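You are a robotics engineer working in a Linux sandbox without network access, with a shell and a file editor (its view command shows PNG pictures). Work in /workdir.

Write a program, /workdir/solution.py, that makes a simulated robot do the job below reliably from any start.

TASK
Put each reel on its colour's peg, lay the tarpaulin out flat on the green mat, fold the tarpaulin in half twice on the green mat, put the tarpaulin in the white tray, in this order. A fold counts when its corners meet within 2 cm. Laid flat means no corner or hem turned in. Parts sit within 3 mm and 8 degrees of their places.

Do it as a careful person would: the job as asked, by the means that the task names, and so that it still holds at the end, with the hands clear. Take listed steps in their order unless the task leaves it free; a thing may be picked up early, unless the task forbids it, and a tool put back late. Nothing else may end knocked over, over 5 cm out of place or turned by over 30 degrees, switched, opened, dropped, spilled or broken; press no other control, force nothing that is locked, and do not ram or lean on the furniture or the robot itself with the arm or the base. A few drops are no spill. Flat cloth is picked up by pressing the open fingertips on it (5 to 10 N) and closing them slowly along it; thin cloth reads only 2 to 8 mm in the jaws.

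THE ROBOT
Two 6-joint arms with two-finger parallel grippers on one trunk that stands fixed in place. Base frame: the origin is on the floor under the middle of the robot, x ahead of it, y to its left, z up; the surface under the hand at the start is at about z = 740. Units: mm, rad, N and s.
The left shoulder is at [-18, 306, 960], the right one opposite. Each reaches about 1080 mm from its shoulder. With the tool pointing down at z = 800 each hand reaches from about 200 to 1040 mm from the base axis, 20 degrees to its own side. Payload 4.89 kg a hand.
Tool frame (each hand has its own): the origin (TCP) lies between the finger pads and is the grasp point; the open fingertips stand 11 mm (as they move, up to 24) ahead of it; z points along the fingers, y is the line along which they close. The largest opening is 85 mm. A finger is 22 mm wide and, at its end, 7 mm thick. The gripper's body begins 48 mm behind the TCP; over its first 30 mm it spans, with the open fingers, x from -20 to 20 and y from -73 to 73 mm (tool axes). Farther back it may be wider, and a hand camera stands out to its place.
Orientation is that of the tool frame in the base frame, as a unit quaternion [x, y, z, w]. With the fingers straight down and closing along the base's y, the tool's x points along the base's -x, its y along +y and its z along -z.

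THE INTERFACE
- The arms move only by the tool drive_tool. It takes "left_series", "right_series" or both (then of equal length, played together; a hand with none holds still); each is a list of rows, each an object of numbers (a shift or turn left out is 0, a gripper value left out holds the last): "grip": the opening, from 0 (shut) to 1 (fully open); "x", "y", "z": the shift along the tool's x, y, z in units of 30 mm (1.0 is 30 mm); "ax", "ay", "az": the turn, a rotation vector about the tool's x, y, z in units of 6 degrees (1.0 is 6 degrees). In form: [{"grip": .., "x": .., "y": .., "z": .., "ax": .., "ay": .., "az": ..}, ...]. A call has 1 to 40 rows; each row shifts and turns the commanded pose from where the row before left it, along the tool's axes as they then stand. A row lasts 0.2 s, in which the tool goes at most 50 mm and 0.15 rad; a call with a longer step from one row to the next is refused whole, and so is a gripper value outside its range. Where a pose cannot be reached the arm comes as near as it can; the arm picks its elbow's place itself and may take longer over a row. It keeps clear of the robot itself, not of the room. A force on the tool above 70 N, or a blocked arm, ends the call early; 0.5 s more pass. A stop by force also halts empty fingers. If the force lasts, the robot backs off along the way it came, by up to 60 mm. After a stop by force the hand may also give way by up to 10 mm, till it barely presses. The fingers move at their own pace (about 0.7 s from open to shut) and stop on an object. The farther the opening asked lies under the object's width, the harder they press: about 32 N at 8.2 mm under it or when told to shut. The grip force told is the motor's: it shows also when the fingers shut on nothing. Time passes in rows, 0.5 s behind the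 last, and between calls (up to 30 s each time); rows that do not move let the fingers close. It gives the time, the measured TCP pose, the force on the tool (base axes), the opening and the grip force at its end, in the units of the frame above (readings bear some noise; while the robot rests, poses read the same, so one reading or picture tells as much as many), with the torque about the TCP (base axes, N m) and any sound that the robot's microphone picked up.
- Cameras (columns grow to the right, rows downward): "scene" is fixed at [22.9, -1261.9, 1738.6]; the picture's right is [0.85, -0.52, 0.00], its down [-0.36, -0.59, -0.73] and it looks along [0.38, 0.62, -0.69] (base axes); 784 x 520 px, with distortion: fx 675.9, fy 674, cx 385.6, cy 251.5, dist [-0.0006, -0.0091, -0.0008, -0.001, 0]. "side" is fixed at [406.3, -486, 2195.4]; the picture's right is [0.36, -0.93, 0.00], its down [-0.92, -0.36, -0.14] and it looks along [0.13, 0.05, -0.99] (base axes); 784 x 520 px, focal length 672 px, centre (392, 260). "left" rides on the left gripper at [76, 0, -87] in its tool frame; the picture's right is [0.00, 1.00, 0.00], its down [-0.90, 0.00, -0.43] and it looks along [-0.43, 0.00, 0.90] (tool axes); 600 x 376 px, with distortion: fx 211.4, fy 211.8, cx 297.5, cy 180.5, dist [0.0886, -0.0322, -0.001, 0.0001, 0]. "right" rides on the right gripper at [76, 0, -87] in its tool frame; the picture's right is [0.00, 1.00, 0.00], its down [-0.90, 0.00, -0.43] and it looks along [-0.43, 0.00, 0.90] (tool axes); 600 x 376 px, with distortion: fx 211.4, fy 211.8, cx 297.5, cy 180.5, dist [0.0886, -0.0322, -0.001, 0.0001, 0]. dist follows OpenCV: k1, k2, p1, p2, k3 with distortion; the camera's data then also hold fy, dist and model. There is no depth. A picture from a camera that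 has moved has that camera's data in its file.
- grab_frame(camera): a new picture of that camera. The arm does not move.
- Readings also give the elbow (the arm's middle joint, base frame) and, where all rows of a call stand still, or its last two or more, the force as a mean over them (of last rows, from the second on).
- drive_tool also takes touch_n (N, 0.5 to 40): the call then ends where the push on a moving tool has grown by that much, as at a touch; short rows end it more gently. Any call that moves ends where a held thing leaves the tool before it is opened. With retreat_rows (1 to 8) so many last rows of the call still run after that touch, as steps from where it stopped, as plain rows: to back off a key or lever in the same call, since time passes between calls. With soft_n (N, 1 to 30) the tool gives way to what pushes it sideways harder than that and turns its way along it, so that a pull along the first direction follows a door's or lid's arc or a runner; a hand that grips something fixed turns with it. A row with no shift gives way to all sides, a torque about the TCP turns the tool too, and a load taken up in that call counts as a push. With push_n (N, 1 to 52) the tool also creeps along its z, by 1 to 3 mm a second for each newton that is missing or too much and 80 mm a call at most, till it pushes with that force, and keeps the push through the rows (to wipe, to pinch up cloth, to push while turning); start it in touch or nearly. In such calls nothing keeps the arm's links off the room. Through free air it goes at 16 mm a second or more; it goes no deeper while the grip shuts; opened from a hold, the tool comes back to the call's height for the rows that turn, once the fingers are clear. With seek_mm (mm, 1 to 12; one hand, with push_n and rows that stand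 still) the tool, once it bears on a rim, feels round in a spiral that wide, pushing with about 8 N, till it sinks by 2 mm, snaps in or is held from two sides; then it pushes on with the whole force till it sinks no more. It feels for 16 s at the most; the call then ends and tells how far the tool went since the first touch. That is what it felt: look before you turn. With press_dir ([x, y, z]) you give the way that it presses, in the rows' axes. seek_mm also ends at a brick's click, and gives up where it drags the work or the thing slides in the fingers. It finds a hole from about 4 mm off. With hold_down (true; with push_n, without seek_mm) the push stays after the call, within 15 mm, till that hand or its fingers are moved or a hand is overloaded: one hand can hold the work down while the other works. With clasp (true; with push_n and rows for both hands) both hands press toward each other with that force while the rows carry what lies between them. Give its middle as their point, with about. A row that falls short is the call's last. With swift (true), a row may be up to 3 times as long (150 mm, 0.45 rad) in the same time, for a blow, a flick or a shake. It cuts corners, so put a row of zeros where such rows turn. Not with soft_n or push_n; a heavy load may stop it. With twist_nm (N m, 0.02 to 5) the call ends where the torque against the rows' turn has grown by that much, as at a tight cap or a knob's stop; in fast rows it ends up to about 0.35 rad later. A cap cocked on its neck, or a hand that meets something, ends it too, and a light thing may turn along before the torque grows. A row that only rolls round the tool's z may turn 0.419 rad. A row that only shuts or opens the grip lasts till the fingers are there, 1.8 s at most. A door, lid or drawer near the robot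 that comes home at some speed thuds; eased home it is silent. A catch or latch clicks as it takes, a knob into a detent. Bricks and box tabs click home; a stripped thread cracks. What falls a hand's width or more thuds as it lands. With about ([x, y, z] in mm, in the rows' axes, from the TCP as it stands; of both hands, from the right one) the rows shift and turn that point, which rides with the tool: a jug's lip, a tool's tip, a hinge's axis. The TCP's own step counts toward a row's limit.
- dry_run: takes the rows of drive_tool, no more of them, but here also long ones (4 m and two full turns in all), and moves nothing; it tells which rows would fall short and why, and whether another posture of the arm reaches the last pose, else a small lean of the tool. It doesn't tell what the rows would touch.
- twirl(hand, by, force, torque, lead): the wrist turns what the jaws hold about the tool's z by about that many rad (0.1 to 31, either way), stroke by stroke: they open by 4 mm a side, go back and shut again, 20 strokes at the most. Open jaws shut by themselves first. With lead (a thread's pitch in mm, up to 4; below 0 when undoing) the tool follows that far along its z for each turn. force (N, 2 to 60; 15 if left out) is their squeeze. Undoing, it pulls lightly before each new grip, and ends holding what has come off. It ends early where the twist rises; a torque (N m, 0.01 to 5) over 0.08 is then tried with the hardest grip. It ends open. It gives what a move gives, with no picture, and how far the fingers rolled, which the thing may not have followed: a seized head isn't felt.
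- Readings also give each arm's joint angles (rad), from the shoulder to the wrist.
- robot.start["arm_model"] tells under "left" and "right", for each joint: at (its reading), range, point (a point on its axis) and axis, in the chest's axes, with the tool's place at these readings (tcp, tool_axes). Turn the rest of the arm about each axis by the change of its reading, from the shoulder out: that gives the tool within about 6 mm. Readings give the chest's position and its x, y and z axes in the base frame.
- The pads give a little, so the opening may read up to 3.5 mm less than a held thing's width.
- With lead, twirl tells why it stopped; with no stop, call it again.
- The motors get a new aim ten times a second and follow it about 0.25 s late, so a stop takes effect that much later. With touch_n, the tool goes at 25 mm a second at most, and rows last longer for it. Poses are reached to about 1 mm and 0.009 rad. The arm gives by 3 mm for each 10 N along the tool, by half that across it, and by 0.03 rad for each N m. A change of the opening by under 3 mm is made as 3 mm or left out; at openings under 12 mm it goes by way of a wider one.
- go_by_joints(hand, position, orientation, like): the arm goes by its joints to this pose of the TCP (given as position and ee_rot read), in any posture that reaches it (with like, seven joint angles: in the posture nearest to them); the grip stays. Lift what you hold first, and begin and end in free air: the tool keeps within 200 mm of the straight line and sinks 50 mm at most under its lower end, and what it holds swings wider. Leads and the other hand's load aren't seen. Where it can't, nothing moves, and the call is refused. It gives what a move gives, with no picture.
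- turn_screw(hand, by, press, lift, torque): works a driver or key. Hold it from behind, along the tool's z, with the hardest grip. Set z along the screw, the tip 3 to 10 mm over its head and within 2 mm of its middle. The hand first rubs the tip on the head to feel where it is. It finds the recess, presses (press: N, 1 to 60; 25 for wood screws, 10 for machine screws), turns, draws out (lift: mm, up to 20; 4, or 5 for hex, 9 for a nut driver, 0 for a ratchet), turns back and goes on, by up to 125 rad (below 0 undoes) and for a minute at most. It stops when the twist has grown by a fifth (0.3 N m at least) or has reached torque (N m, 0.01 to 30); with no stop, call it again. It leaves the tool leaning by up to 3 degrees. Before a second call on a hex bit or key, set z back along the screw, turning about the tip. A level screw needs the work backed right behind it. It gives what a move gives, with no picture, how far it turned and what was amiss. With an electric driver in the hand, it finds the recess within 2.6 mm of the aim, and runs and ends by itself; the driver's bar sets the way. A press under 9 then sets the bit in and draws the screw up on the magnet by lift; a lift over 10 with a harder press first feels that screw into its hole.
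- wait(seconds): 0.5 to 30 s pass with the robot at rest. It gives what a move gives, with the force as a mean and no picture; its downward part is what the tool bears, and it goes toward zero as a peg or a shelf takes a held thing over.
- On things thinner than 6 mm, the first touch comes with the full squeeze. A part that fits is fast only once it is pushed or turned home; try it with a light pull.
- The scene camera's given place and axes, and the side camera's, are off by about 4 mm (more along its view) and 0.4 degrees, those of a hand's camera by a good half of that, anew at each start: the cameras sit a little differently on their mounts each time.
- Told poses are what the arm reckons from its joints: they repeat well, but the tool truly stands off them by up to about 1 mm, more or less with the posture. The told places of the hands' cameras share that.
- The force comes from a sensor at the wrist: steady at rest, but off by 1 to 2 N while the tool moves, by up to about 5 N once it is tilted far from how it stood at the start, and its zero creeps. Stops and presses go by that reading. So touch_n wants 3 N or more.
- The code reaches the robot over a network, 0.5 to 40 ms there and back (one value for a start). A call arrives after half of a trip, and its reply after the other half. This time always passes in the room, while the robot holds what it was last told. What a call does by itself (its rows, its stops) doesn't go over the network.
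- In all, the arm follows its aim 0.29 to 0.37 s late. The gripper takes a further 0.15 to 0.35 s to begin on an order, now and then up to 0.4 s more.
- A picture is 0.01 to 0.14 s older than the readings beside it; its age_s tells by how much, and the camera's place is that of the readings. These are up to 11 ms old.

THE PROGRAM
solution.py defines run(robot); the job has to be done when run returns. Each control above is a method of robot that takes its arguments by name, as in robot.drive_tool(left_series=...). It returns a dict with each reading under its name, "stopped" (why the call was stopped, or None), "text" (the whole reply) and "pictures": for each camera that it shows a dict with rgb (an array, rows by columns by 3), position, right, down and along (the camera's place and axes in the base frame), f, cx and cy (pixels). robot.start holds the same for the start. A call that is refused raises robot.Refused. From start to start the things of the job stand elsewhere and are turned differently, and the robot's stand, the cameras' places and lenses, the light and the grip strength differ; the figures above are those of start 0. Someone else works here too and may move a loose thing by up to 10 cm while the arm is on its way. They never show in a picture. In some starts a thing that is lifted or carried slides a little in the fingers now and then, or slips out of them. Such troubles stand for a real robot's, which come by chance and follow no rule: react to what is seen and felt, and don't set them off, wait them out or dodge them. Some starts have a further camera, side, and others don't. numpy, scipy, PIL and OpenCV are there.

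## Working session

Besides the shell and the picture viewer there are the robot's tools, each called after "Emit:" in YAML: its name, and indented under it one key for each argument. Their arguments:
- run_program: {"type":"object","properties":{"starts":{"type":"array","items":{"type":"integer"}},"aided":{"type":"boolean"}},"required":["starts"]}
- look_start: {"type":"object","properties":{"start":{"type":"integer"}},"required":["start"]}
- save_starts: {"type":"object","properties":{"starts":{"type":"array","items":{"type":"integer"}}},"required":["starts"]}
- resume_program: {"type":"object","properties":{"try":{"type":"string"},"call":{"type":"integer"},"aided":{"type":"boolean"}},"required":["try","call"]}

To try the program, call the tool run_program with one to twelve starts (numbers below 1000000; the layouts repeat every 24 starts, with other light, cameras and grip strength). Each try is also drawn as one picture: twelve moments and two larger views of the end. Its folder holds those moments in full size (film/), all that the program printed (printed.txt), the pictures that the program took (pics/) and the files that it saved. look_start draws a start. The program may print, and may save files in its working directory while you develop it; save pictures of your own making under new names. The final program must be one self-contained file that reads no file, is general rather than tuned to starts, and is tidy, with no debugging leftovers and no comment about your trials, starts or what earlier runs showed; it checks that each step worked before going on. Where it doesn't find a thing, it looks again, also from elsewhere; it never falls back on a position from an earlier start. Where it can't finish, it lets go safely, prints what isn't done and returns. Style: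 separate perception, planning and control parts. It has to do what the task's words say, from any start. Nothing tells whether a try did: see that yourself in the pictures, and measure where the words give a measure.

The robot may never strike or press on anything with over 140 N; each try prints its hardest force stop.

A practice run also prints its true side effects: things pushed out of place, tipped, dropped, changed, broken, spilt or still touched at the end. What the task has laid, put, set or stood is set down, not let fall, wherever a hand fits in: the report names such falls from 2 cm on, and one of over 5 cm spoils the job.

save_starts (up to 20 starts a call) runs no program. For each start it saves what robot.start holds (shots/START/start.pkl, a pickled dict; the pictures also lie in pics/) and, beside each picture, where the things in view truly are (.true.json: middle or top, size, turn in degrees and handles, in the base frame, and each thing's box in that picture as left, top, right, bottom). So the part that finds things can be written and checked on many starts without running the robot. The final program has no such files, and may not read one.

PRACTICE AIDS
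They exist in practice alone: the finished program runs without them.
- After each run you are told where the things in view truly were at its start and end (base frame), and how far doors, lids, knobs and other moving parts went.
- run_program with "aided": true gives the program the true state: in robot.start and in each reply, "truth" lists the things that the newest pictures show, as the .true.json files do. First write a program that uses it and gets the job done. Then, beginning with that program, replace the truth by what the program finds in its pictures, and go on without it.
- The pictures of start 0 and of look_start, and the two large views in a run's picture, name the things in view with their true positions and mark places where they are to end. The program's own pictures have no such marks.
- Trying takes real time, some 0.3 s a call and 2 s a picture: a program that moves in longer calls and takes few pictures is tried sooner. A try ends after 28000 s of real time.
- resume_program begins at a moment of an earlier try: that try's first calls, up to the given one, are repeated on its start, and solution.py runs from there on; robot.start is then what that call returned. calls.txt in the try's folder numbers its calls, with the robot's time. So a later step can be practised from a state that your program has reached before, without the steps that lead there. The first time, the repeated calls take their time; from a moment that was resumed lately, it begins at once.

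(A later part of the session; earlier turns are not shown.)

```bash
cd /workdir; cat dev/src/d_control.py; cat dev/src/z_harness.py
```

```text
# ======================================================================
# Control
# ======================================================================

SLIDE_FORCE = 5.0
CLOSING_ROWS = 6
RELEASE_OPENING = 26.0
SHALLOW_GRIP = 14.0
PINCH_FORCE = 7.0
TENSION = 2.5
FREE_STEP = 40.0
CARRY_STEP = 20.0
LAY_STEP = 18.0
LAYER_READING = 0.83


def rows_along(starts, paths, step, swing=0.141):
    """Rows for drive_tool that take the hands through their poses together, at most step mm and swing rad a row."""
    rows = {hand: [] for hand in paths}
    now = dict(starts)
    for goals in zip(*paths.values()):
        goals = dict(zip(paths, goals))
        spins = {hand: Rotation.from_matrix(now[hand].R.T @ goal.R).as_rotvec() for hand, goal in goals.items()}
        count = max(math.ceil(max(length(goal.p - now[hand].p) / step, length(spins[hand]) / swing, 1))
                    for hand, goal in goals.items())
        for hand, goal in goals.items():
            axes, shift, spin = now[hand].R, (goal.p - now[hand].p) / count, spins[hand] / count
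            for _ in range(count):
                values = [*(axes.T @ shift / 30), *(np.degrees(spin) / 6)]
                rows[hand].append(dict(zip(('x', 'y', 'z', 'ax', 'ay', 'az'), map(float, values))))
                axes = axes @ turn(spin)
        now = goals
    return rows


class Rig:
    """The robot's hands and cameras."""

    def __init__(self, robot):
        self.robot = robot
        self.readings = dict(robot.start)
        self.mounts = {}
        self.space = None

    def pose(self, hand):
        return Pose(np.array(self.readings[f'{hand}_position'], float),
                    Rotation.from_quat(self.readings[f'{hand}_ee_rot']).as_matrix())

    def opening(self, hand):
        return self.readings[f'{hand}_opening']

    def force(self, hand):
        return np.array(self.readings[f'{hand}_force'], float)

    def tips(self, hand):
        pose = self.pose(hand)
        return pose.p + pose.R[:, 2] * finger_length(self.opening(hand))

    def view(self, camera):
        reply = self.robot.grab_frame(camera=camera)
        self.readings.update(reply)
        return View(camera, reply['pictures'][camera]).remounted(self.mounts.get(camera, np.zeros(6)))

    def drive(self, rows, **options):
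        """Play the rows; returns why they were stopped, or None."""
        for first in range(0, len(next(iter(rows.values()))), 40):
            series = {f'{hand}_series': part[first:first + 40] for hand, part in rows.items()}
            self.readings.update(self.robot.drive_tool(**series, **options))
            if self.readings['stopped']:
                return self.readings['stopped']
        return None

    def follow(self, paths, step=FREE_STEP, opening=None, **options):
        rows = rows_along({hand: self.pose(hand) for hand in paths}, paths, step)
        if opening is not None:
            for part in rows.values():
                part[0]['grip'] = opening / FULL_OPENING
        return self.drive(rows, **options)

    def keeps_to(self, paths, step):
        """Follow the paths; returns whether the hands got to their ends, but for the drift of a long way."""
        ends = {hand: path[-1] for hand, path in paths.items()}
        allowed = 8 + 0.04 * self.miss(ends)
        return not self.follow(paths, step) and self.miss(ends) < allowed

    def hold_still(self, hands, rows, **options):
        return self.drive({hand: [{'x': 0.0} for _ in range(rows)] for hand in hands}, **options)

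    def grip(self, hands, opening, **options):
        return self.drive({hand: [{'grip': opening / FULL_OPENING}] for hand in hands}, **options)

    def rise(self, hands, opening=None):
        """Straight up till the fingertips are clear of everything on the table."""
        heights = {hand: max(0.0, PEG_TOP_Z + 25 - self.tips(hand)[2]) for hand in hands}
        if max(heights.values()) > 8:
            self.follow({hand: [raised(self.pose(hand), heights[hand])] for hand in hands}, 25, opening)

    def travel(self, goals, opening=None):
        """Go through free air to {hand: pose}, with the other arm out of the way."""
        routes = self.space.routes({hand: self.pose(hand) for hand in goals}, goals)
        self.make_room(routes)
        if len(goals) == 2 and min(self.space.gap(dict(zip(routes, poses))) for poses in zip(*routes.values())) < 5:
            for hand in goals:
                self.park(hand, [self.pose(other_hand(hand))])
            routes = self.space.routes({hand: self.pose(hand) for hand in goals}, goals)
        laden = opening is None and any(map(self.holds_reel, goals))
        stopped = self.follow(routes, CARRY_STEP if laden else FREE_STEP, opening)
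        if not stopped and self.miss(goals) > 4:
            stopped = self.follow({hand: [goal] for hand, goal in goals.items()})
        if stopped or self.miss(goals) > 4:
            raise Failed(stopped or 'a hand did not get to its place')

    def miss(self, goals):
        return max(length(self.pose(hand).p - goal.p) for hand, goal in goals.items())

    def make_room(self, paths, room=50):
        """If only one hand has a path, park the other arm unless it leaves that much room."""
        if len(paths) == 2:
            return
        (hand, poses), = paths.items()
        other = other_hand(hand)
        idle = self.pose(other)
        if min(self.space.gap({hand: pose, other: idle}) for pose in poses) < room or idle.p[2] < TABLE_Z + 220:
            self.park(other, poses + [self.pose(hand)])

    def park(self, hand, other_poses):
        self.rise([hand])
        now = self.pose(hand)
        goal = self.space.parking(hand, now, other_hand(hand), other_poses)
        self.follow(self.space.routes({hand: now}, {hand: goal}), opening=FULL_OPENING)

    def look(self, hands, point, height, yaw, ahead=0.0):
        """A picture of point from above, by the first of the hands that gets there, or None."""
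        for hand in hands:
            pose = self.space.look_pose(hand, point, height, yaw, ahead)
            if pose:
                self.rise(HANDS)
                self.travel({hand: pose}, FULL_OPENING)
                return self.view(hand)
        return None

    def press(self, poses, opening, force):
        """Set the fingertips on what lies at {hand: pose}, and press."""
        self.travel({hand: raised(pose, 62) for hand, pose in poses.items()}, opening)
        if self.follow({hand: [raised(pose, 5)] for hand, pose in poses.items()}, 20):
            raise Failed('a hand met something on its way down')
        for _ in range(5):
            self.hold_still(poses, 4, push_n=force)
            if all(-self.force(hand) @ pose.R[:, 2] > 0.6 * force for hand, pose in poses.items()):
                return
        raise Failed('the fingertips did not come to bear on anything')

    def slide(self, plan, opening=SLIDE_OPENING):
        self.make_room(plan.paths)
        self.press({hand: poses[0] for hand, poses in plan.paths.items()}, opening, SLIDE_FORCE)
        paths = {hand: [Pose(at_height(pose.p, self.pose(hand).p[2]), pose.R) for pose in poses[1:]]
                 for hand, poses in plan.paths.items()}
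        self.follow(paths, 16, push_n=SLIDE_FORCE)
        self.rise(paths)

    def pinch(self, plan):
        """Gather the cloth between the fingers; returns whether every hand holds it."""
        self.press({hand: raised(tips_at(spot, plan.axes[hand], FOLD_OPENING), 11 * abs(plan.axes[hand][2, 0]))
                    for hand, spot in plan.spots.items()}, FOLD_OPENING, PINCH_FORCE)
        openings = np.linspace(FOLD_OPENING, 0, CLOSING_ROWS + 1)[1:]
        rows = [{'grip': float(opening / FULL_OPENING), 'x': 0.001} for opening in openings] + [{'x': 0.0}] * 3
        self.drive({hand: rows for hand in plan.spots}, push_n=PINCH_FORCE)
        return self.holds_cloth(plan.spots)

    def holds_cloth(self, hands, least=1.2):
        return all(least < self.opening(hand) < 14 for hand in hands)

    def unpinch(self, plan):
        """Spread the gathered cloth out again and let go of it."""
        rows = [{'grip': float(opening / FULL_OPENING), 'x': 0.001}
                for opening in np.linspace(0, FOLD_OPENING, 6)[1:]] + [{'x': 0.0}] * 3
        self.drive({hand: rows for hand in plan.spots}, push_n=SLIDE_FORCE)
        self.rise(plan.spots)

    def tauten(self, spots):
        """Move the hands apart till the cloth between them is taut; returns the shift of each."""
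        middle = np.mean(list(spots.values()), 0)
        outward = {hand: unit(spot - middle) for hand, spot in spots.items()}
        starts = {hand: self.pose(hand) for hand in spots}
        shift = 0.0
        while shift < 7 and -np.mean([self.force(hand) @ way for hand, way in outward.items()]) < TENSION:
            shift += 1.0
            self.follow({hand: [Pose(start.p + shift * outward[hand], start.R)] for hand, start in starts.items()})
        return {hand: shift * way for hand, way in outward.items()}

    def carry(self, paths):
        """Take the held cloth along the paths, with a halt before it comes down; returns whether it is still held.

        If it is not, the hands go back the way they came.
        """
        paths = {hand: [self.pose(hand)] + path for hand, path in paths.items()}
        lead = next(iter(paths))
        points = np.array([pose.p for pose in paths[lead]])
        halt = np.flatnonzero(points[:, 2] > points[:, 2].max() - 5)[-1] + 1
        for part in (slice(1, halt), slice(halt, None)):
            if not (self.keeps_to({hand: path[part] for hand, path in paths.items()}, LAY_STEP)
                    and self.holds_cloth(paths)):
                away = np.linalg.norm(points - self.pose(lead).p, axis=1)
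                leg = np.argmin(away[:-1] + away[1:] - np.linalg.norm(np.diff(points, axis=0), axis=1))
                self.follow({hand: path[leg::-1] for hand, path in paths.items()}, LAY_STEP)
                return False
        return True

    def tent(self, plan):
        """Lift the pinched cloth a little and draw it taut; returns the paths for the rest of the track."""
        paths = {hand: track_poses(at_height(self.tips(hand), spot[2]), self.pose(hand).R, plan.direction, plan.track)
                 for hand, spot in plan.spots.items()}
        if self.follow({hand: path[:1] for hand, path in paths.items()}, LAY_STEP) or not self.holds_cloth(paths):
            return None
        shifts = self.tauten(plan.spots)
        return {hand: [Pose(pose.p + shifts[hand], pose.R) for pose in path[1:]] for hand, path in paths.items()}

    def put_back(self, plan):
        """Lower the pinched cloth to where it was taken, and let go of it."""
        self.follow({hand: [raised(self.pose(hand), MAT_Z + 12 - self.tips(hand)[2])] for hand in plan.spots}, 15)
        self.grip(plan.spots, FOLD_OPENING)
        self.rise(plan.spots)

    def let_slip(self, hands, opening):
        """Open the leaning fingers a little and draw them back, so that the cloth's end sinks flat."""
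        self.grip(hands, opening)
        poses = {hand: self.pose(hand) for hand in hands}
        self.follow({hand: [Pose(pose.p - 70 * pose.R[:, 2], pose.R)] for hand, pose in poses.items()}, 12)

    def reaches(self, paths):
        """Whether the hands can keep to the paths, once they are at their beginnings, without meeting the robot."""
        now = {hand: self.pose(hand) for hand in paths}
        routes = self.space.routes(now, {hand: path[0] for hand, path in paths.items()})
        rows = rows_along(now, {hand: routes[hand] + path[1:] for hand, path in paths.items()}, math.inf, math.inf)
        text = self.robot.dry_run(**{f'{hand}_series': part for hand, part in rows.items()})['text']
        short = [int(numbers.split()[-1]) for numbers in re.findall(r'short: row ([\d, ]*\d)', text)]
        return max(short, default=0) < len(next(iter(routes.values())))

    def take_hem(self, plan, layers):
        """Scoop up the hem that juts out over the table's edge; returns whether so many layers are held."""
        stations = scoop(plan.grasp)
        self.rise(HANDS)
        self.travel({hand: path[0] for hand, path in hem_paths(plan.grips, stations).items()}, FULL_OPENING)
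        for part, step in ((stations[1:3], 15), (stations[3:], 8)):
            if not self.keeps_to(hem_paths(plan.grips, part), step):
                raise Failed('a hand did not get under the hem')
        self.work_jaws(plan.grips, closing(plan.grasp)[1:])
        return self.holds_cloth(plan.grips, layers * LAYER_READING)

    def leave_hem(self, plan):
        """Undo take_hem."""
        self.work_jaws(plan.grips, closing(plan.grasp)[-2::-1])
        self.follow(hem_paths(plan.grips, scoop(plan.grasp)[-2::-1]), 15)

    def lay_hem(self, plan):
        """Open the jaws over the lower fingers and draw these out nearly level, so that no layer falls short."""
        end = plan.stations[-1]
        self.work_jaws(plan.grips, [end._replace(opening=BAY_RELEASE * share) for share in (0.4, 0.7, 1)])
        away = [Station(end.point - back * heading(end.angle) + height * UP, end.angle, end.lean, BAY_RELEASE)
                for back, height in ((32, 2), (60, 45))]
        self.follow(hem_paths(plan.grips, away), 12)

    def work_jaws(self, grips, stations):
        rows = rows_along({hand: self.pose(hand) for hand in grips}, hem_paths(grips, stations), 20)
        for part in rows.values():
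            for row, station in zip(part, stations):
                row['grip'] = station.opening / FULL_OPENING
            part += [{'x': 0.0}] * 2
        self.drive(rows)

    def take_reel(self, hand, pose, opening=REEL_OPENING, spare=3.0):
        """Come down on the reel, grip it and lift it; a touch may stop the hand up to spare mm short of pose."""
        lift = REEL_CARRY_Z - MAT_Z - REEL_HEIGHT / 2
        self.travel({hand: raised(pose, lift)}, opening)
        self.follow({hand: [pose]}, 12, touch_n=8)
        short = self.pose(hand).p[2] - pose.p[2]
        if short < spare:
            self.grip([hand], REEL_GRIP)
        gripped = self.holds_reel(hand)
        if not gripped:
            self.grip([hand], opening)
        if self.follow({hand: [raised(pose, lift + short)]}, 20) or not self.holds_reel(hand):
            raise Failed('it slipped out of the fingers' if gripped else 'the fingers missed it')

    def holds_reel(self, hand):
        return REEL_HEIGHT - 2.5 < self.opening(hand) < 2 * REEL_RADIUS + 3

    def holds_reel_by_its_ends(self, hand):
        return self.opening(hand) < REEL_HEIGHT + 1

    def seat_reel(self, hand, pose):
        """Lower the reel over the peg, feeling for it if need be; returns whether it went all the way down."""
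        above = Pose(at_height(pose.p, self.pose(hand).p[2]), pose.R)
        self.travel({hand: above})
        self.follow({hand: [above]})
        for attempt in range(4):
            self.follow({hand: [raised(pose, -3)]}, 5, touch_n=4 + attempt)
            left = self.pose(hand).p[2] - pose.p[2]
            if left < 4 or not self.holds_reel(hand):
                return left < 4
            if attempt == 1 and left > PEG_TOP_Z - TRAY_FLOOR_Z - 4:
                self.hold_still([hand], 3, push_n=6, seek_mm=4, press_dir=list(-pose.R[2]))
        return False

    def set_down(self, hand, pose=None):
        """Lower what the hand holds, over pose if one is given, till it touches; let go and rise."""
        if pose:
            self.travel({hand: Pose(at_height(pose.p, self.pose(hand).p[2]), pose.R)})
            self.follow({hand: [raised(pose, SHALLOW_GRIP + 6)]}, 15)
        self.follow({hand: [raised(self.pose(hand), MAT_Z - self.tips(hand)[2])]}, 6, touch_n=3)
        self.grip([hand], REEL_RELEASE + 6)
        self.rise([hand])


def other_hand(hand):
    return HANDS[1 - HANDS.index(hand)]




# ---------------------------------------------------------------- dev harness
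import time as _time, traceback as _tb, pickle as _pk
np.set_printoptions(precision=1, suppress=True, linewidth=200)
_STARTS = [(555,-81),(559,399),(459,456),(562,486),(453,476),(442,472),(488,478),(481,432),(565,346),(635,371),(571,491),(631,499),(443,407),(504,473),(480,364),(618,452),(569,317),(485,430),(555,294),(427,363),(548,463),(434,354),(480,447),(593,432)]
def log(*a):
    with open('log.txt', 'a') as f: print(*a, file=f)
class _Robot:
    def __init__(s, r):
        s.r = r; s.start = r.start; s.Refused = r.Refused; s.truth = r.start.get('truth'); s.n = 0; s.t0 = _time.time(); s.clock = 0
    def __getattr__(s, k):
        f = getattr(s.r, k)
        def call(**kw):
            s.n += 1
            r = f(**kw)
            s.clock = r.get('clock', s.clock)
            if r.get('truth'): s.truth = r['truth']
            hs = [h for h in HANDS if f'{h}_series' in kw]
            if k == 'dry_run': log('  dry', r['text'][:150].replace('\n', ' | ')); s.n -= 1
            elif k == 'grab_frame': log(f'  #{s.n} grab {kw["camera"]}')
            else: log(f'  #{s.n} t{s.clock} r{_time.time()-s.t0:.0f} {len(kw[hs[0]+"_series"]) if hs else k} rows', {a: b for a, b in kw.items() if 'series' not in a}, *[(h[0], r[h+'_position'], r[h+'_force'], r[h+'_opening']) for h in hs], ('STOP ' + r['stopped'][:150]) if r.get('stopped') else '')
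            return r
        return call
    def thing(s, name):
        return next((t for t in s.truth or [] if t['name'] == name), None)
def _tarp(R, tag):
    t = R.thing('tarpaulin')
    if not t: return
    c = np.array(t['own_corners'])
    g = {f'{i}{j}': (c[i]-c[j]).round().astype(int).tolist() for i in range(4) for j in range(i+1, 4) if np.linalg.norm(c[i]-c[j]) < 100}
    log('TARP', tag, c.astype(int).tolist(), 'top', t['top_z'], 'open', t['lies_open'], g, 'MAX', round(max([np.linalg.norm(v) for v in g.values()] + [0]), 1))
def _after(cls, name, fn):
    old = getattr(cls, name)
    def new(self, *a, **k):
        r = old(self, *a, **k); fn(self, r, *a, **k); return r
    setattr(cls, name, new)
def _before(cls, name, fn):
    old = getattr(cls, name)
    def new(self, *a, **k):
        fn(self, *a, **k); return old(self, *a, **k)
    setattr(cls, name, new)
def _rect(r): return f'[{r.centre[:2]} {math.degrees(r.angle):.1f} {r.size}]'
def _m(job, r, exp):
    log('SHEET', job.folds_done, _rect(job.sheet.rect), 'exp', _rect(exp), job.sheet.corners[:, :2].round().astype(int).tolist())
    _tarp(job.rig.robot, f'f{job.folds_done}')
_after(Job, 'measure', _m)
_after(Job, 'survey', lambda j, r: log('SURVEY mat', _rect(j.space.mat), 'limit', round(j.space.limit), 'bay', _rect(j.tray.bay), 'tray', _rect(j.tray.outline), {k: v[:2] for k, v in j.reels.items()}))
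_after(Job, 'calibrate', lambda j, r, h: log('CALIB', h, j.rig.mounts.get(h), {k: v[:2] for k, v in j.pegs.items()}))
def _tk(rig, hand, pose, opening=None, spare=None):
    t = [x['centre'] for x in rig.robot.truth or [] if 'reel' in x['name'] and apart(x['centre'], pose.p) < 20]
    log('TAKE', hand, pose.p, np.degrees(yaw_and_lean(pose.R)[0]).round(), 'true', t)
_before(Rig, 'take_reel', _tk)
_after(Rig, 'seat_reel', lambda rig, r, hand, pose: log('SEAT', r, pose.p, rig.pose(hand).p - pose.p))
_before(Rig, 'slide', lambda rig, p, opening=0: log('SLIDE', {h: (q[0].p[:2], q[-1].p[:2]) for h, q in p.paths.items()}, _rect(p.result)))
def _pn(rig, r, p):
    log('PINCH', r, {h: (p.spots[h][:2], round(math.degrees(yaw_and_lean(p.axes[h])[0])), (yaw_and_lean(p.axes[h])[1][:2]*10).round(), rig.opening(h), rig.tips(h) - p.spots[h]) for h in p.spots}, 'dir', round(math.degrees(bearing(p.direction)), 1), np.array(p.track)[[2, -1], 0])
    rig.last_plan = p
_after(Rig, 'pinch', _pn)
WATCH = False
def _true_gaps(rig, plan):
    t = rig.robot.thing('tarpaulin')
    if not t: return None
    c = np.array(t['own_corners'], float)
    tips = {h: rig.tips(h) for h in HANDS}
    along = unit(at_height(tips['left'] - tips['right'], 0)); d = left_of(along) * math.copysign(1, left_of(along) @ plan.direction)
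    return [((x - tips['right']) @ along, (x - tips['right']) @ d, x[2] - MAT_Z) for x in c]
def _cg(job, r, plan):
    tg = _true_gaps(job.rig, plan)
    log('TENT', job.folds_done, 'seen', None if r is None else r.round(1).tolist(), 'true', None if tg is None else np.array(tg).round(1).tolist(), 'span', round(apart(job.rig.tips('left'), job.rig.tips('right')), 1), 'open', [job.rig.opening(h) for h in HANDS])
_after(Job, 'corner_gaps', _cg)
_before(Job, 'rescue', lambda j, c, sq, up: log('RESCUE', c, _rect(sq), up))
_after(Rig, 'press', lambda rig, r, poses, o, f: log('PRESS', o, f, {h[0]: (rig.force(h), (rig.pose(h).R.T @ rig.readings[h + '_torque'] * 1000).round(), round(rig.tips(h)[2] - MAT_Z, 1), round(1000 * rig.pose(h).R[2, 1])) for h in poses}))
_after(Rig, 'tauten', lambda rig, r, spots: log('TAUT', length(r['left']), rig.force('left'), rig.force('right')))
_co = Job.corner_offset
def _co2(j, plan, side):
    r = _co(j, plan, side); log('OFFS', side, r, 'other', _co(j, plan, -side), 'flap', round(flap(j.sheet, plan.grasp), 1), 'lean', plan.stations[-1].lean); return r
Job.corner_offset = _co2
_after(Rig, 'take_hem', lambda rig, r, plan, n: log('HOLD', r, {k: np.round(v, 1) for k, v in plan.grips.items()}, 'open', [rig.opening(h) for h in HANDS]))
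_before(Job, 'fold_again', lambda j: log('SHIFT', j.lower_shift, j.open_side))
_print = print
def print(*a, **k):
    _print(*a, **k)
    if 'file' not in k: log('PRINT', *a)
_run = run
def run(robot):
    k = min(range(24), key=lambda i: apart(_STARTS[i], robot.start['left_position']))
    v = variant(k); globals().update(v)
    log('LAYOUT', k, v, _time.strftime('%H:%M:%S'))
    R = _Robot(robot)
    try: (globals().get('experiment') or _run)(R)
    except Exception: log('CRASH', _tb.format_exc()); _print('CRASH')
    log('END', _time.strftime('%H:%M:%S'), R.clock)
```

```bash
cd /workdir; cat dev/gaps.py; cat dev/v0.py; python3 dev/crease.py 2>&1 | tail -45; sed -n 1,161p dev/src/a_head.py
```

```text
import sys,re,glob,numpy as np
def nums(s): return [float(x) for x in re.findall(r'-?\d+\.?\d*(?:e-?\d+)?', s)]
for r in sorted(sum((glob.glob(f'runs/{a}_*') for a in sys.argv[1:]),[])):
    L=open(r+'/log.txt').read().split('\n')
    T=[l for l in L if l.startswith('TARP f2')]
    f1=[l for l in L if l.startswith('TARP f1')]
    s=''
    if T:
        c0=np.array(nums(T[0][8:])[:12]).reshape(4,3); order=np.argsort(-c0[:,2],kind='stable')
        def rel(l,sg):
            c=np.array(nums(l[8:])[:12]).reshape(4,3); x=(c-c.mean(0))[order]*sg; return f'{x[:,0].round().astype(int).tolist()} {x[:,1].round().astype(int).tolist()}'
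        s=rel(T[0],-1)+' -> '+rel(T[-1],1)+' top '+str(nums(T[-1][8:])[12])
    print(r[9:],'f1',f1[0].split('MAX')[1] if f1 else '','f2',''.join(l.split('MAX')[1] for l in T),s,'holds',[l.split()[1][0] for l in L if l.startswith('HOLD')],'offs',sum(l.startswith('OFFS') for l in L),'dry',sum('dry' in l for l in L),[l[6:50] for l in L if l.startswith(('PRINT','CRASH')) and 'reel' not in l])
def variant(k): return {}
046_start254 162_right lean -0.2 slant -0.05 off 4.0 flap 23.4 D 140.8 e0,e1,e3 [-5. -5.] -8.0 L 268.6 177. 
046_start964 164_right lean -0.2 slant -0.10 off 3.2 flap 21.6 D 139.5 e0,e1,e3 [-2. -2.] -6.0 L 272.3 178.8
046_start970 158_right lean -0.2 slant -0.05 off -1.2 flap 25.0 D 137.7 e0,e1,e3 [-0.  1.] -8.0 L 269.6 176.3
046_start972 164_right lean -0.2 slant -0.05 off -1.8 flap 26.7 D 136.1 e0,e1,e3 [-2. -9.] -2.0 L 267.3 176.2
046_start975 160_right lean -0.2 slant -0.04 off 2.3 flap 22.3 D 139.4 e0,e1,e3 [-2. -1.] -6.0 L 270.2 175.7
046_start977 236_right lean -0.2 slant -0.14 off 1.8 flap 22.5 D 140.2 e0,e1,e3 [-0. -3.] -9.0 L 274.  178.2
046_start978 164_right lean -0.2 slant -0.05 off 0.5 flap 24.1 D 139.2 e0,e1,e3 [-1. -1.] -6.0 L 268.3 177.7
046_start979 212_right lean -0.2 slant 0.00 off 1.7 flap 22.3 D 138.2 e0,e1,e3 [-1. -0.] -6.0 L 272.1 178.9
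053_start254 179_right lean -0.2 slant -0.05 off -0.3 flap 22.6 D 138.3 e0,e1,e3 [-0.  1.] -9.0 L 270.2 176.8
053_start961 162_right lean -0.2 slant -0.05 off -2.5 flap 23.9 D 137.6 e0,e1,e3 [3. 2.] -7.0 L 268.2 176. 
053_start964 173_right lean -0.2 slant -0.10 off 0.5 flap 22.5 D 138.7 e0,e1,e3 [-1. -2.] -8.0 L 270.2 177.7
053_start966 176_right lean -0.2 slant -0.19 off -0.0 flap 22.1 D 136.2 e0,e1,e3 [2. 1.] -7.0 L 270.4 176.7
053_start967 183_right lean -0.2 slant -0.05 off 3.1 flap 25.0 D 138.9 e0,e1,e3 [-5. -4.] -6.0 L 268.2 174.5
053_start970 157_right lean -0.2 slant -0.05 off -0.8 flap 23.7 D 139.0 e0,e1,e3 [2. 3.] -6.0 L 271.8 177.4
053_start972 164_right lean -0.2 slant -0.01 off 1.0 flap 23.8 D 136.0 e0,e1,e3 [ -2. -11.] -4.0 L 274.2 175.9
053_start973 161_right lean -0.2 slant -0.05 off 1.2 flap 25.5 D 139.1 e0,e1,e3 [-2. -3.] -9.0 L 269.1 176.7
053_start975 158_right lean -0.2 slant -0.04 off -0.4 flap 22.1 D 138.0 e0,e1,e3 [-1.  0.] -7.0 L 270.3 176.8
053_start976 159_right lean -0.2 slant -0.05 off -3.7 flap 22.9 D 137.8 e0,e1,e3 [4. 3.] -8.0 L 269.4 173.9
053_start978 212_right lean -0.2 slant 0.00 off 0.3 flap 23.5 D 139.0 e0,e1,e3 [-0. -2.] -7.0 L 269.8 177.7
053_start979 158_right lean -0.2 slant -0.00 off -1.8 flap 22.8 D 136.8 e0,e1,e3 [2. 2.] -6.0 L 269.9 178.5
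054_start254 223_right lean -0.2 slant -0.04 off -3.0 flap 25.0 D 137.3 e0,e1,e3 [-3. -4.] -8.0 L 267.6 176.5
054_start961 165_right lean -0.2 slant -0.05 off -1.7 flap 24.8 D 139.6 e0,e1,e3 [-3. -3.] -7.0 L 266.4 176.8
054_start964 162_right lean -0.2 slant -0.10 off -0.2 flap 22.8 D 139.1 e0,e1,e3 [-3. -4.] -8.0 L 271.2 177.9
054_start970 169_right lean -0.2 slant -0.05 off -3.7 flap 24.0 D 138.5 e0,e1,e3 [-1. -1.] -7.0 L 271.2 176.7
054_start972 160_right lean -0.2 slant -0.05 off -2.1 flap 24.2 D 136.8 e0,e1,e3 [ 2. -4.] 0.0 L 269.9 176.3
054_start975 165_right lean -0.2 slant -0.04 off 0.5 flap 22.4 D 140.3 e0,e1,e3 [-6. -5.] -6.0 L 271.6 176.7
054_start976 164_right lean -0.2 slant -0.05 off -0.7 flap 22.4 D 138.8 e0,e1,e3 [-3. -3.] -6.0 L 270.5 175.4
054_start977 158_right lean -0.2 slant -0.19 off -2.4 flap 23.3 D 141.2 e0,e1,e3 [ 0. -1.] -9.0 L 272.6 177. 
054_start979 198_right lean -0.2 slant -0.04 off -1.8 flap 24.0 D 138.3 e0,e1,e3 [-2. -2.] -7.0 L 269.2 177.4
055_start1008 168_right lean 0.3 slant -0.01 off 1.6 flap 23.8 D 135.5 e0,e1,e3 [6. 1.] 3.0 L 271.  179.2
055_start1010 174_right lean -0.2 slant 0.00 off 1.3 flap 23.2 D 140.9 e0,e1,e3 [-6. -6.] -6.0 L 272.2 177.9
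055_start1013 197_right lean -0.2 slant -0.20 off -1.4 flap 23.2 D 139.7 e0,e1,e3 [-2. -3.] -7.0 L 271.  176.9
055_start1022 164_right lean -0.2 slant -0.05 off 0.2 flap 22.5 D 141.8 e0,e1,e3 [-11.  -8.] -6.0 L 270.3 177.1
055_start1032 206_right lean 0.3 slant -0.00 off -1.4 flap 23.5 D 136.7 e0,e1,e3 [ -3. -12.] -0.0 L 275.3 180.6
055_start960 153_right lean 0.3 slant -0.00 off -2.2 flap 24.2 D 135.6 e0,e1,e3 [ -4. -16.] -2.0 L 276.  180.8
055_start972 166_right lean -0.2 slant -0.05 off -0.4 flap 25.6 D 138.9 e0,e1,e3 [ 4. -4.] -1.0 L 269.2 175.6
055_start978 175_right lean -0.2 slant -0.00 off -2.1 flap 21.4 D 137.6 e0,e1,e3 [ 0. -1.] -6.0 L 270.5 178.4
055_start984 176_right lean 0.3 slant -0.00 off 1.4 flap 23.7 D 135.5 e0,e1,e3 [ 1. -7.] 0.0 L 273.4 179.7
055_start996 171_right lean -0.2 slant -0.05 off -2.2 flap 25.5 D 138.2 e0,e1,e3 [-1. -7.] -3.0 L 267.3 175.5
060_start2403 168_right lean -0.2 slant -0.05 off 0.8 flap 23.8 D 140.3 e0,e1,e3 [-3. -6.] -10.0 L 269.4 175. 
"""Put the reels on their pegs, then lay out, fold and stow the tarpaulin.

Lengths are in mm, angles in rad, and places in the robot's base frame.
"""
import copy
import itertools
import math
import re
from collections import namedtuple

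import cv2
import numpy as np
from scipy.ndimage import gaussian_filter1d
from scipy.optimize import least_squares
from scipy.spatial.transform import Rotation

# The things of the job.
TABLE_Z = 740.0
MAT_Z = TABLE_Z + 2
MAT_SIZE = (330.0, 410.0)
TRAY_FLOOR_Z = TABLE_Z + 5
TRAY_RIM_Z = TABLE_Z + 36
TRAY_SIZE = (330.0, 210.0)
BAY_SIZE = (240.0, 198.0)
PEG_TOP_Z = TABLE_Z + 39
PEGS_TO_TRAY = 125.0
PEGS_TO_BAY = 163.0
PEGS_TO_DIVIDER = 39.0
WALL = 4.0
PEG_RADIUS = 5.0
DISC_RADIUS = 17.9
REEL_RADIUS = 14.5
REEL_HEIGHT = 26.0
TARP_SIZE = (270.0, 360.0)
COLOURS = ('black', 'green', 'yellow', 'red')

# The robot.
HANDS = ('left', 'right')
FULL_OPENING = 85.0
CAMERA_IN_TOOL = np.array([76.0, 0.0, -87.0])


class Failed(Exception):
    """A step did not work."""


# ======================================================================
# Geometry
# ======================================================================

UP = np.array([0.0, 0.0, 1.0])
Pose = namedtuple('Pose', 'p R')


def length(vector):
    return math.sqrt(vector @ vector)


def unit(vector):
    return vector / length(vector)


def heading(angle):
    return np.array([math.cos(angle), math.sin(angle), 0.0])


def bearing(vector):
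    return math.atan2(vector[1], vector[0])


def left_of(vector):
    return np.array([-vector[1], vector[0], 0.0])


def wrap(angle):
    return (angle + math.pi) % (2 * math.pi) - math.pi


def at_height(point, z):
    return np.array([point[0], point[1], z])


def apart(first, second):
    """Distance between two points, seen from above."""
    return math.hypot(first[0] - second[0], first[1] - second[1])


def turn(rotation_vector):
    return cv2.Rodrigues(np.asarray(rotation_vector, float))[0]


def tilt(lean):
    """The rotation that tips downward fingers toward the level vector lean, by its length."""
    return turn(-left_of(lean))


def pointing(yaw, lean=(0.0, 0.0)):
    """Tool axes with the fingers down and the camera behind them, seen along yaw."""
    ahead = heading(yaw)
    return tilt(lean) @ np.column_stack([-ahead, left_of(ahead), -UP])


def yaw_and_lean(axes):
    """The inverse of pointing()."""
    lean = heading(bearing(axes[:, 2])) * math.acos(min(1.0, -axes[2, 2]))
    return bearing(-tilt(-lean) @ axes[:, 0]), lean


def finger_length(opening):
    """How far the fingertips stand ahead of the TCP at this opening."""
    return math.sqrt(57.5 ** 2 - (opening / 2 - 5.6) ** 2) - 33


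def tips_at(point, axes, opening=0.0):
    """The pose that has the middle between the fingertips at point."""
    return Pose(point - axes[:, 2] * finger_length(opening), axes)


def raised(pose, height):
    return Pose(pose.p + height * UP, pose.R)


class Rect:
    """A level rectangle with axes u and v; v points to the left of u."""

    def __init__(self, centre, angle, size):
        self.centre = at_height(centre, 0.0)
        self.angle = angle
        self.size = np.array(size, float)
        self.u = heading(angle)
        self.v = left_of(self.u)

    @classmethod
    def around(cls, points):
        centre, size, degrees = cv2.minAreaRect(np.float32(points[:, :2]))
        return cls(centre, math.radians(degrees), size)

    def at(self, a, b, z=0.0):
        return self.centre + a * self.u + b * self.v + z * UP

    def local(self, points):
        return (points - self.centre) @ np.column_stack([self.u, self.v])

    def corners(self):
        return np.array([self.at(*(self.size / 2 * signs))
                         for signs in ((-1, -1), (1, -1), (1, 1), (-1, 1))])

    def margin(self, points):
        """How far inside the rectangle the outermost of the points lies."""
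        return float(np.min(self.size / 2 - np.abs(self.local(points))))

    def grown(self, margin):
        return Rect(self.centre, self.angle, self.size + 2 * margin)

    def facing(self, direction):
        """The same rectangle, with u along the side that is nearest to direction."""
        quarters = round(wrap(bearing(direction) - self.angle) / (math.pi / 2))
        size = self.size[::-1] if quarters % 2 else self.size
        return Rect(self.centre, self.angle + quarters * math.pi / 2, size)
```

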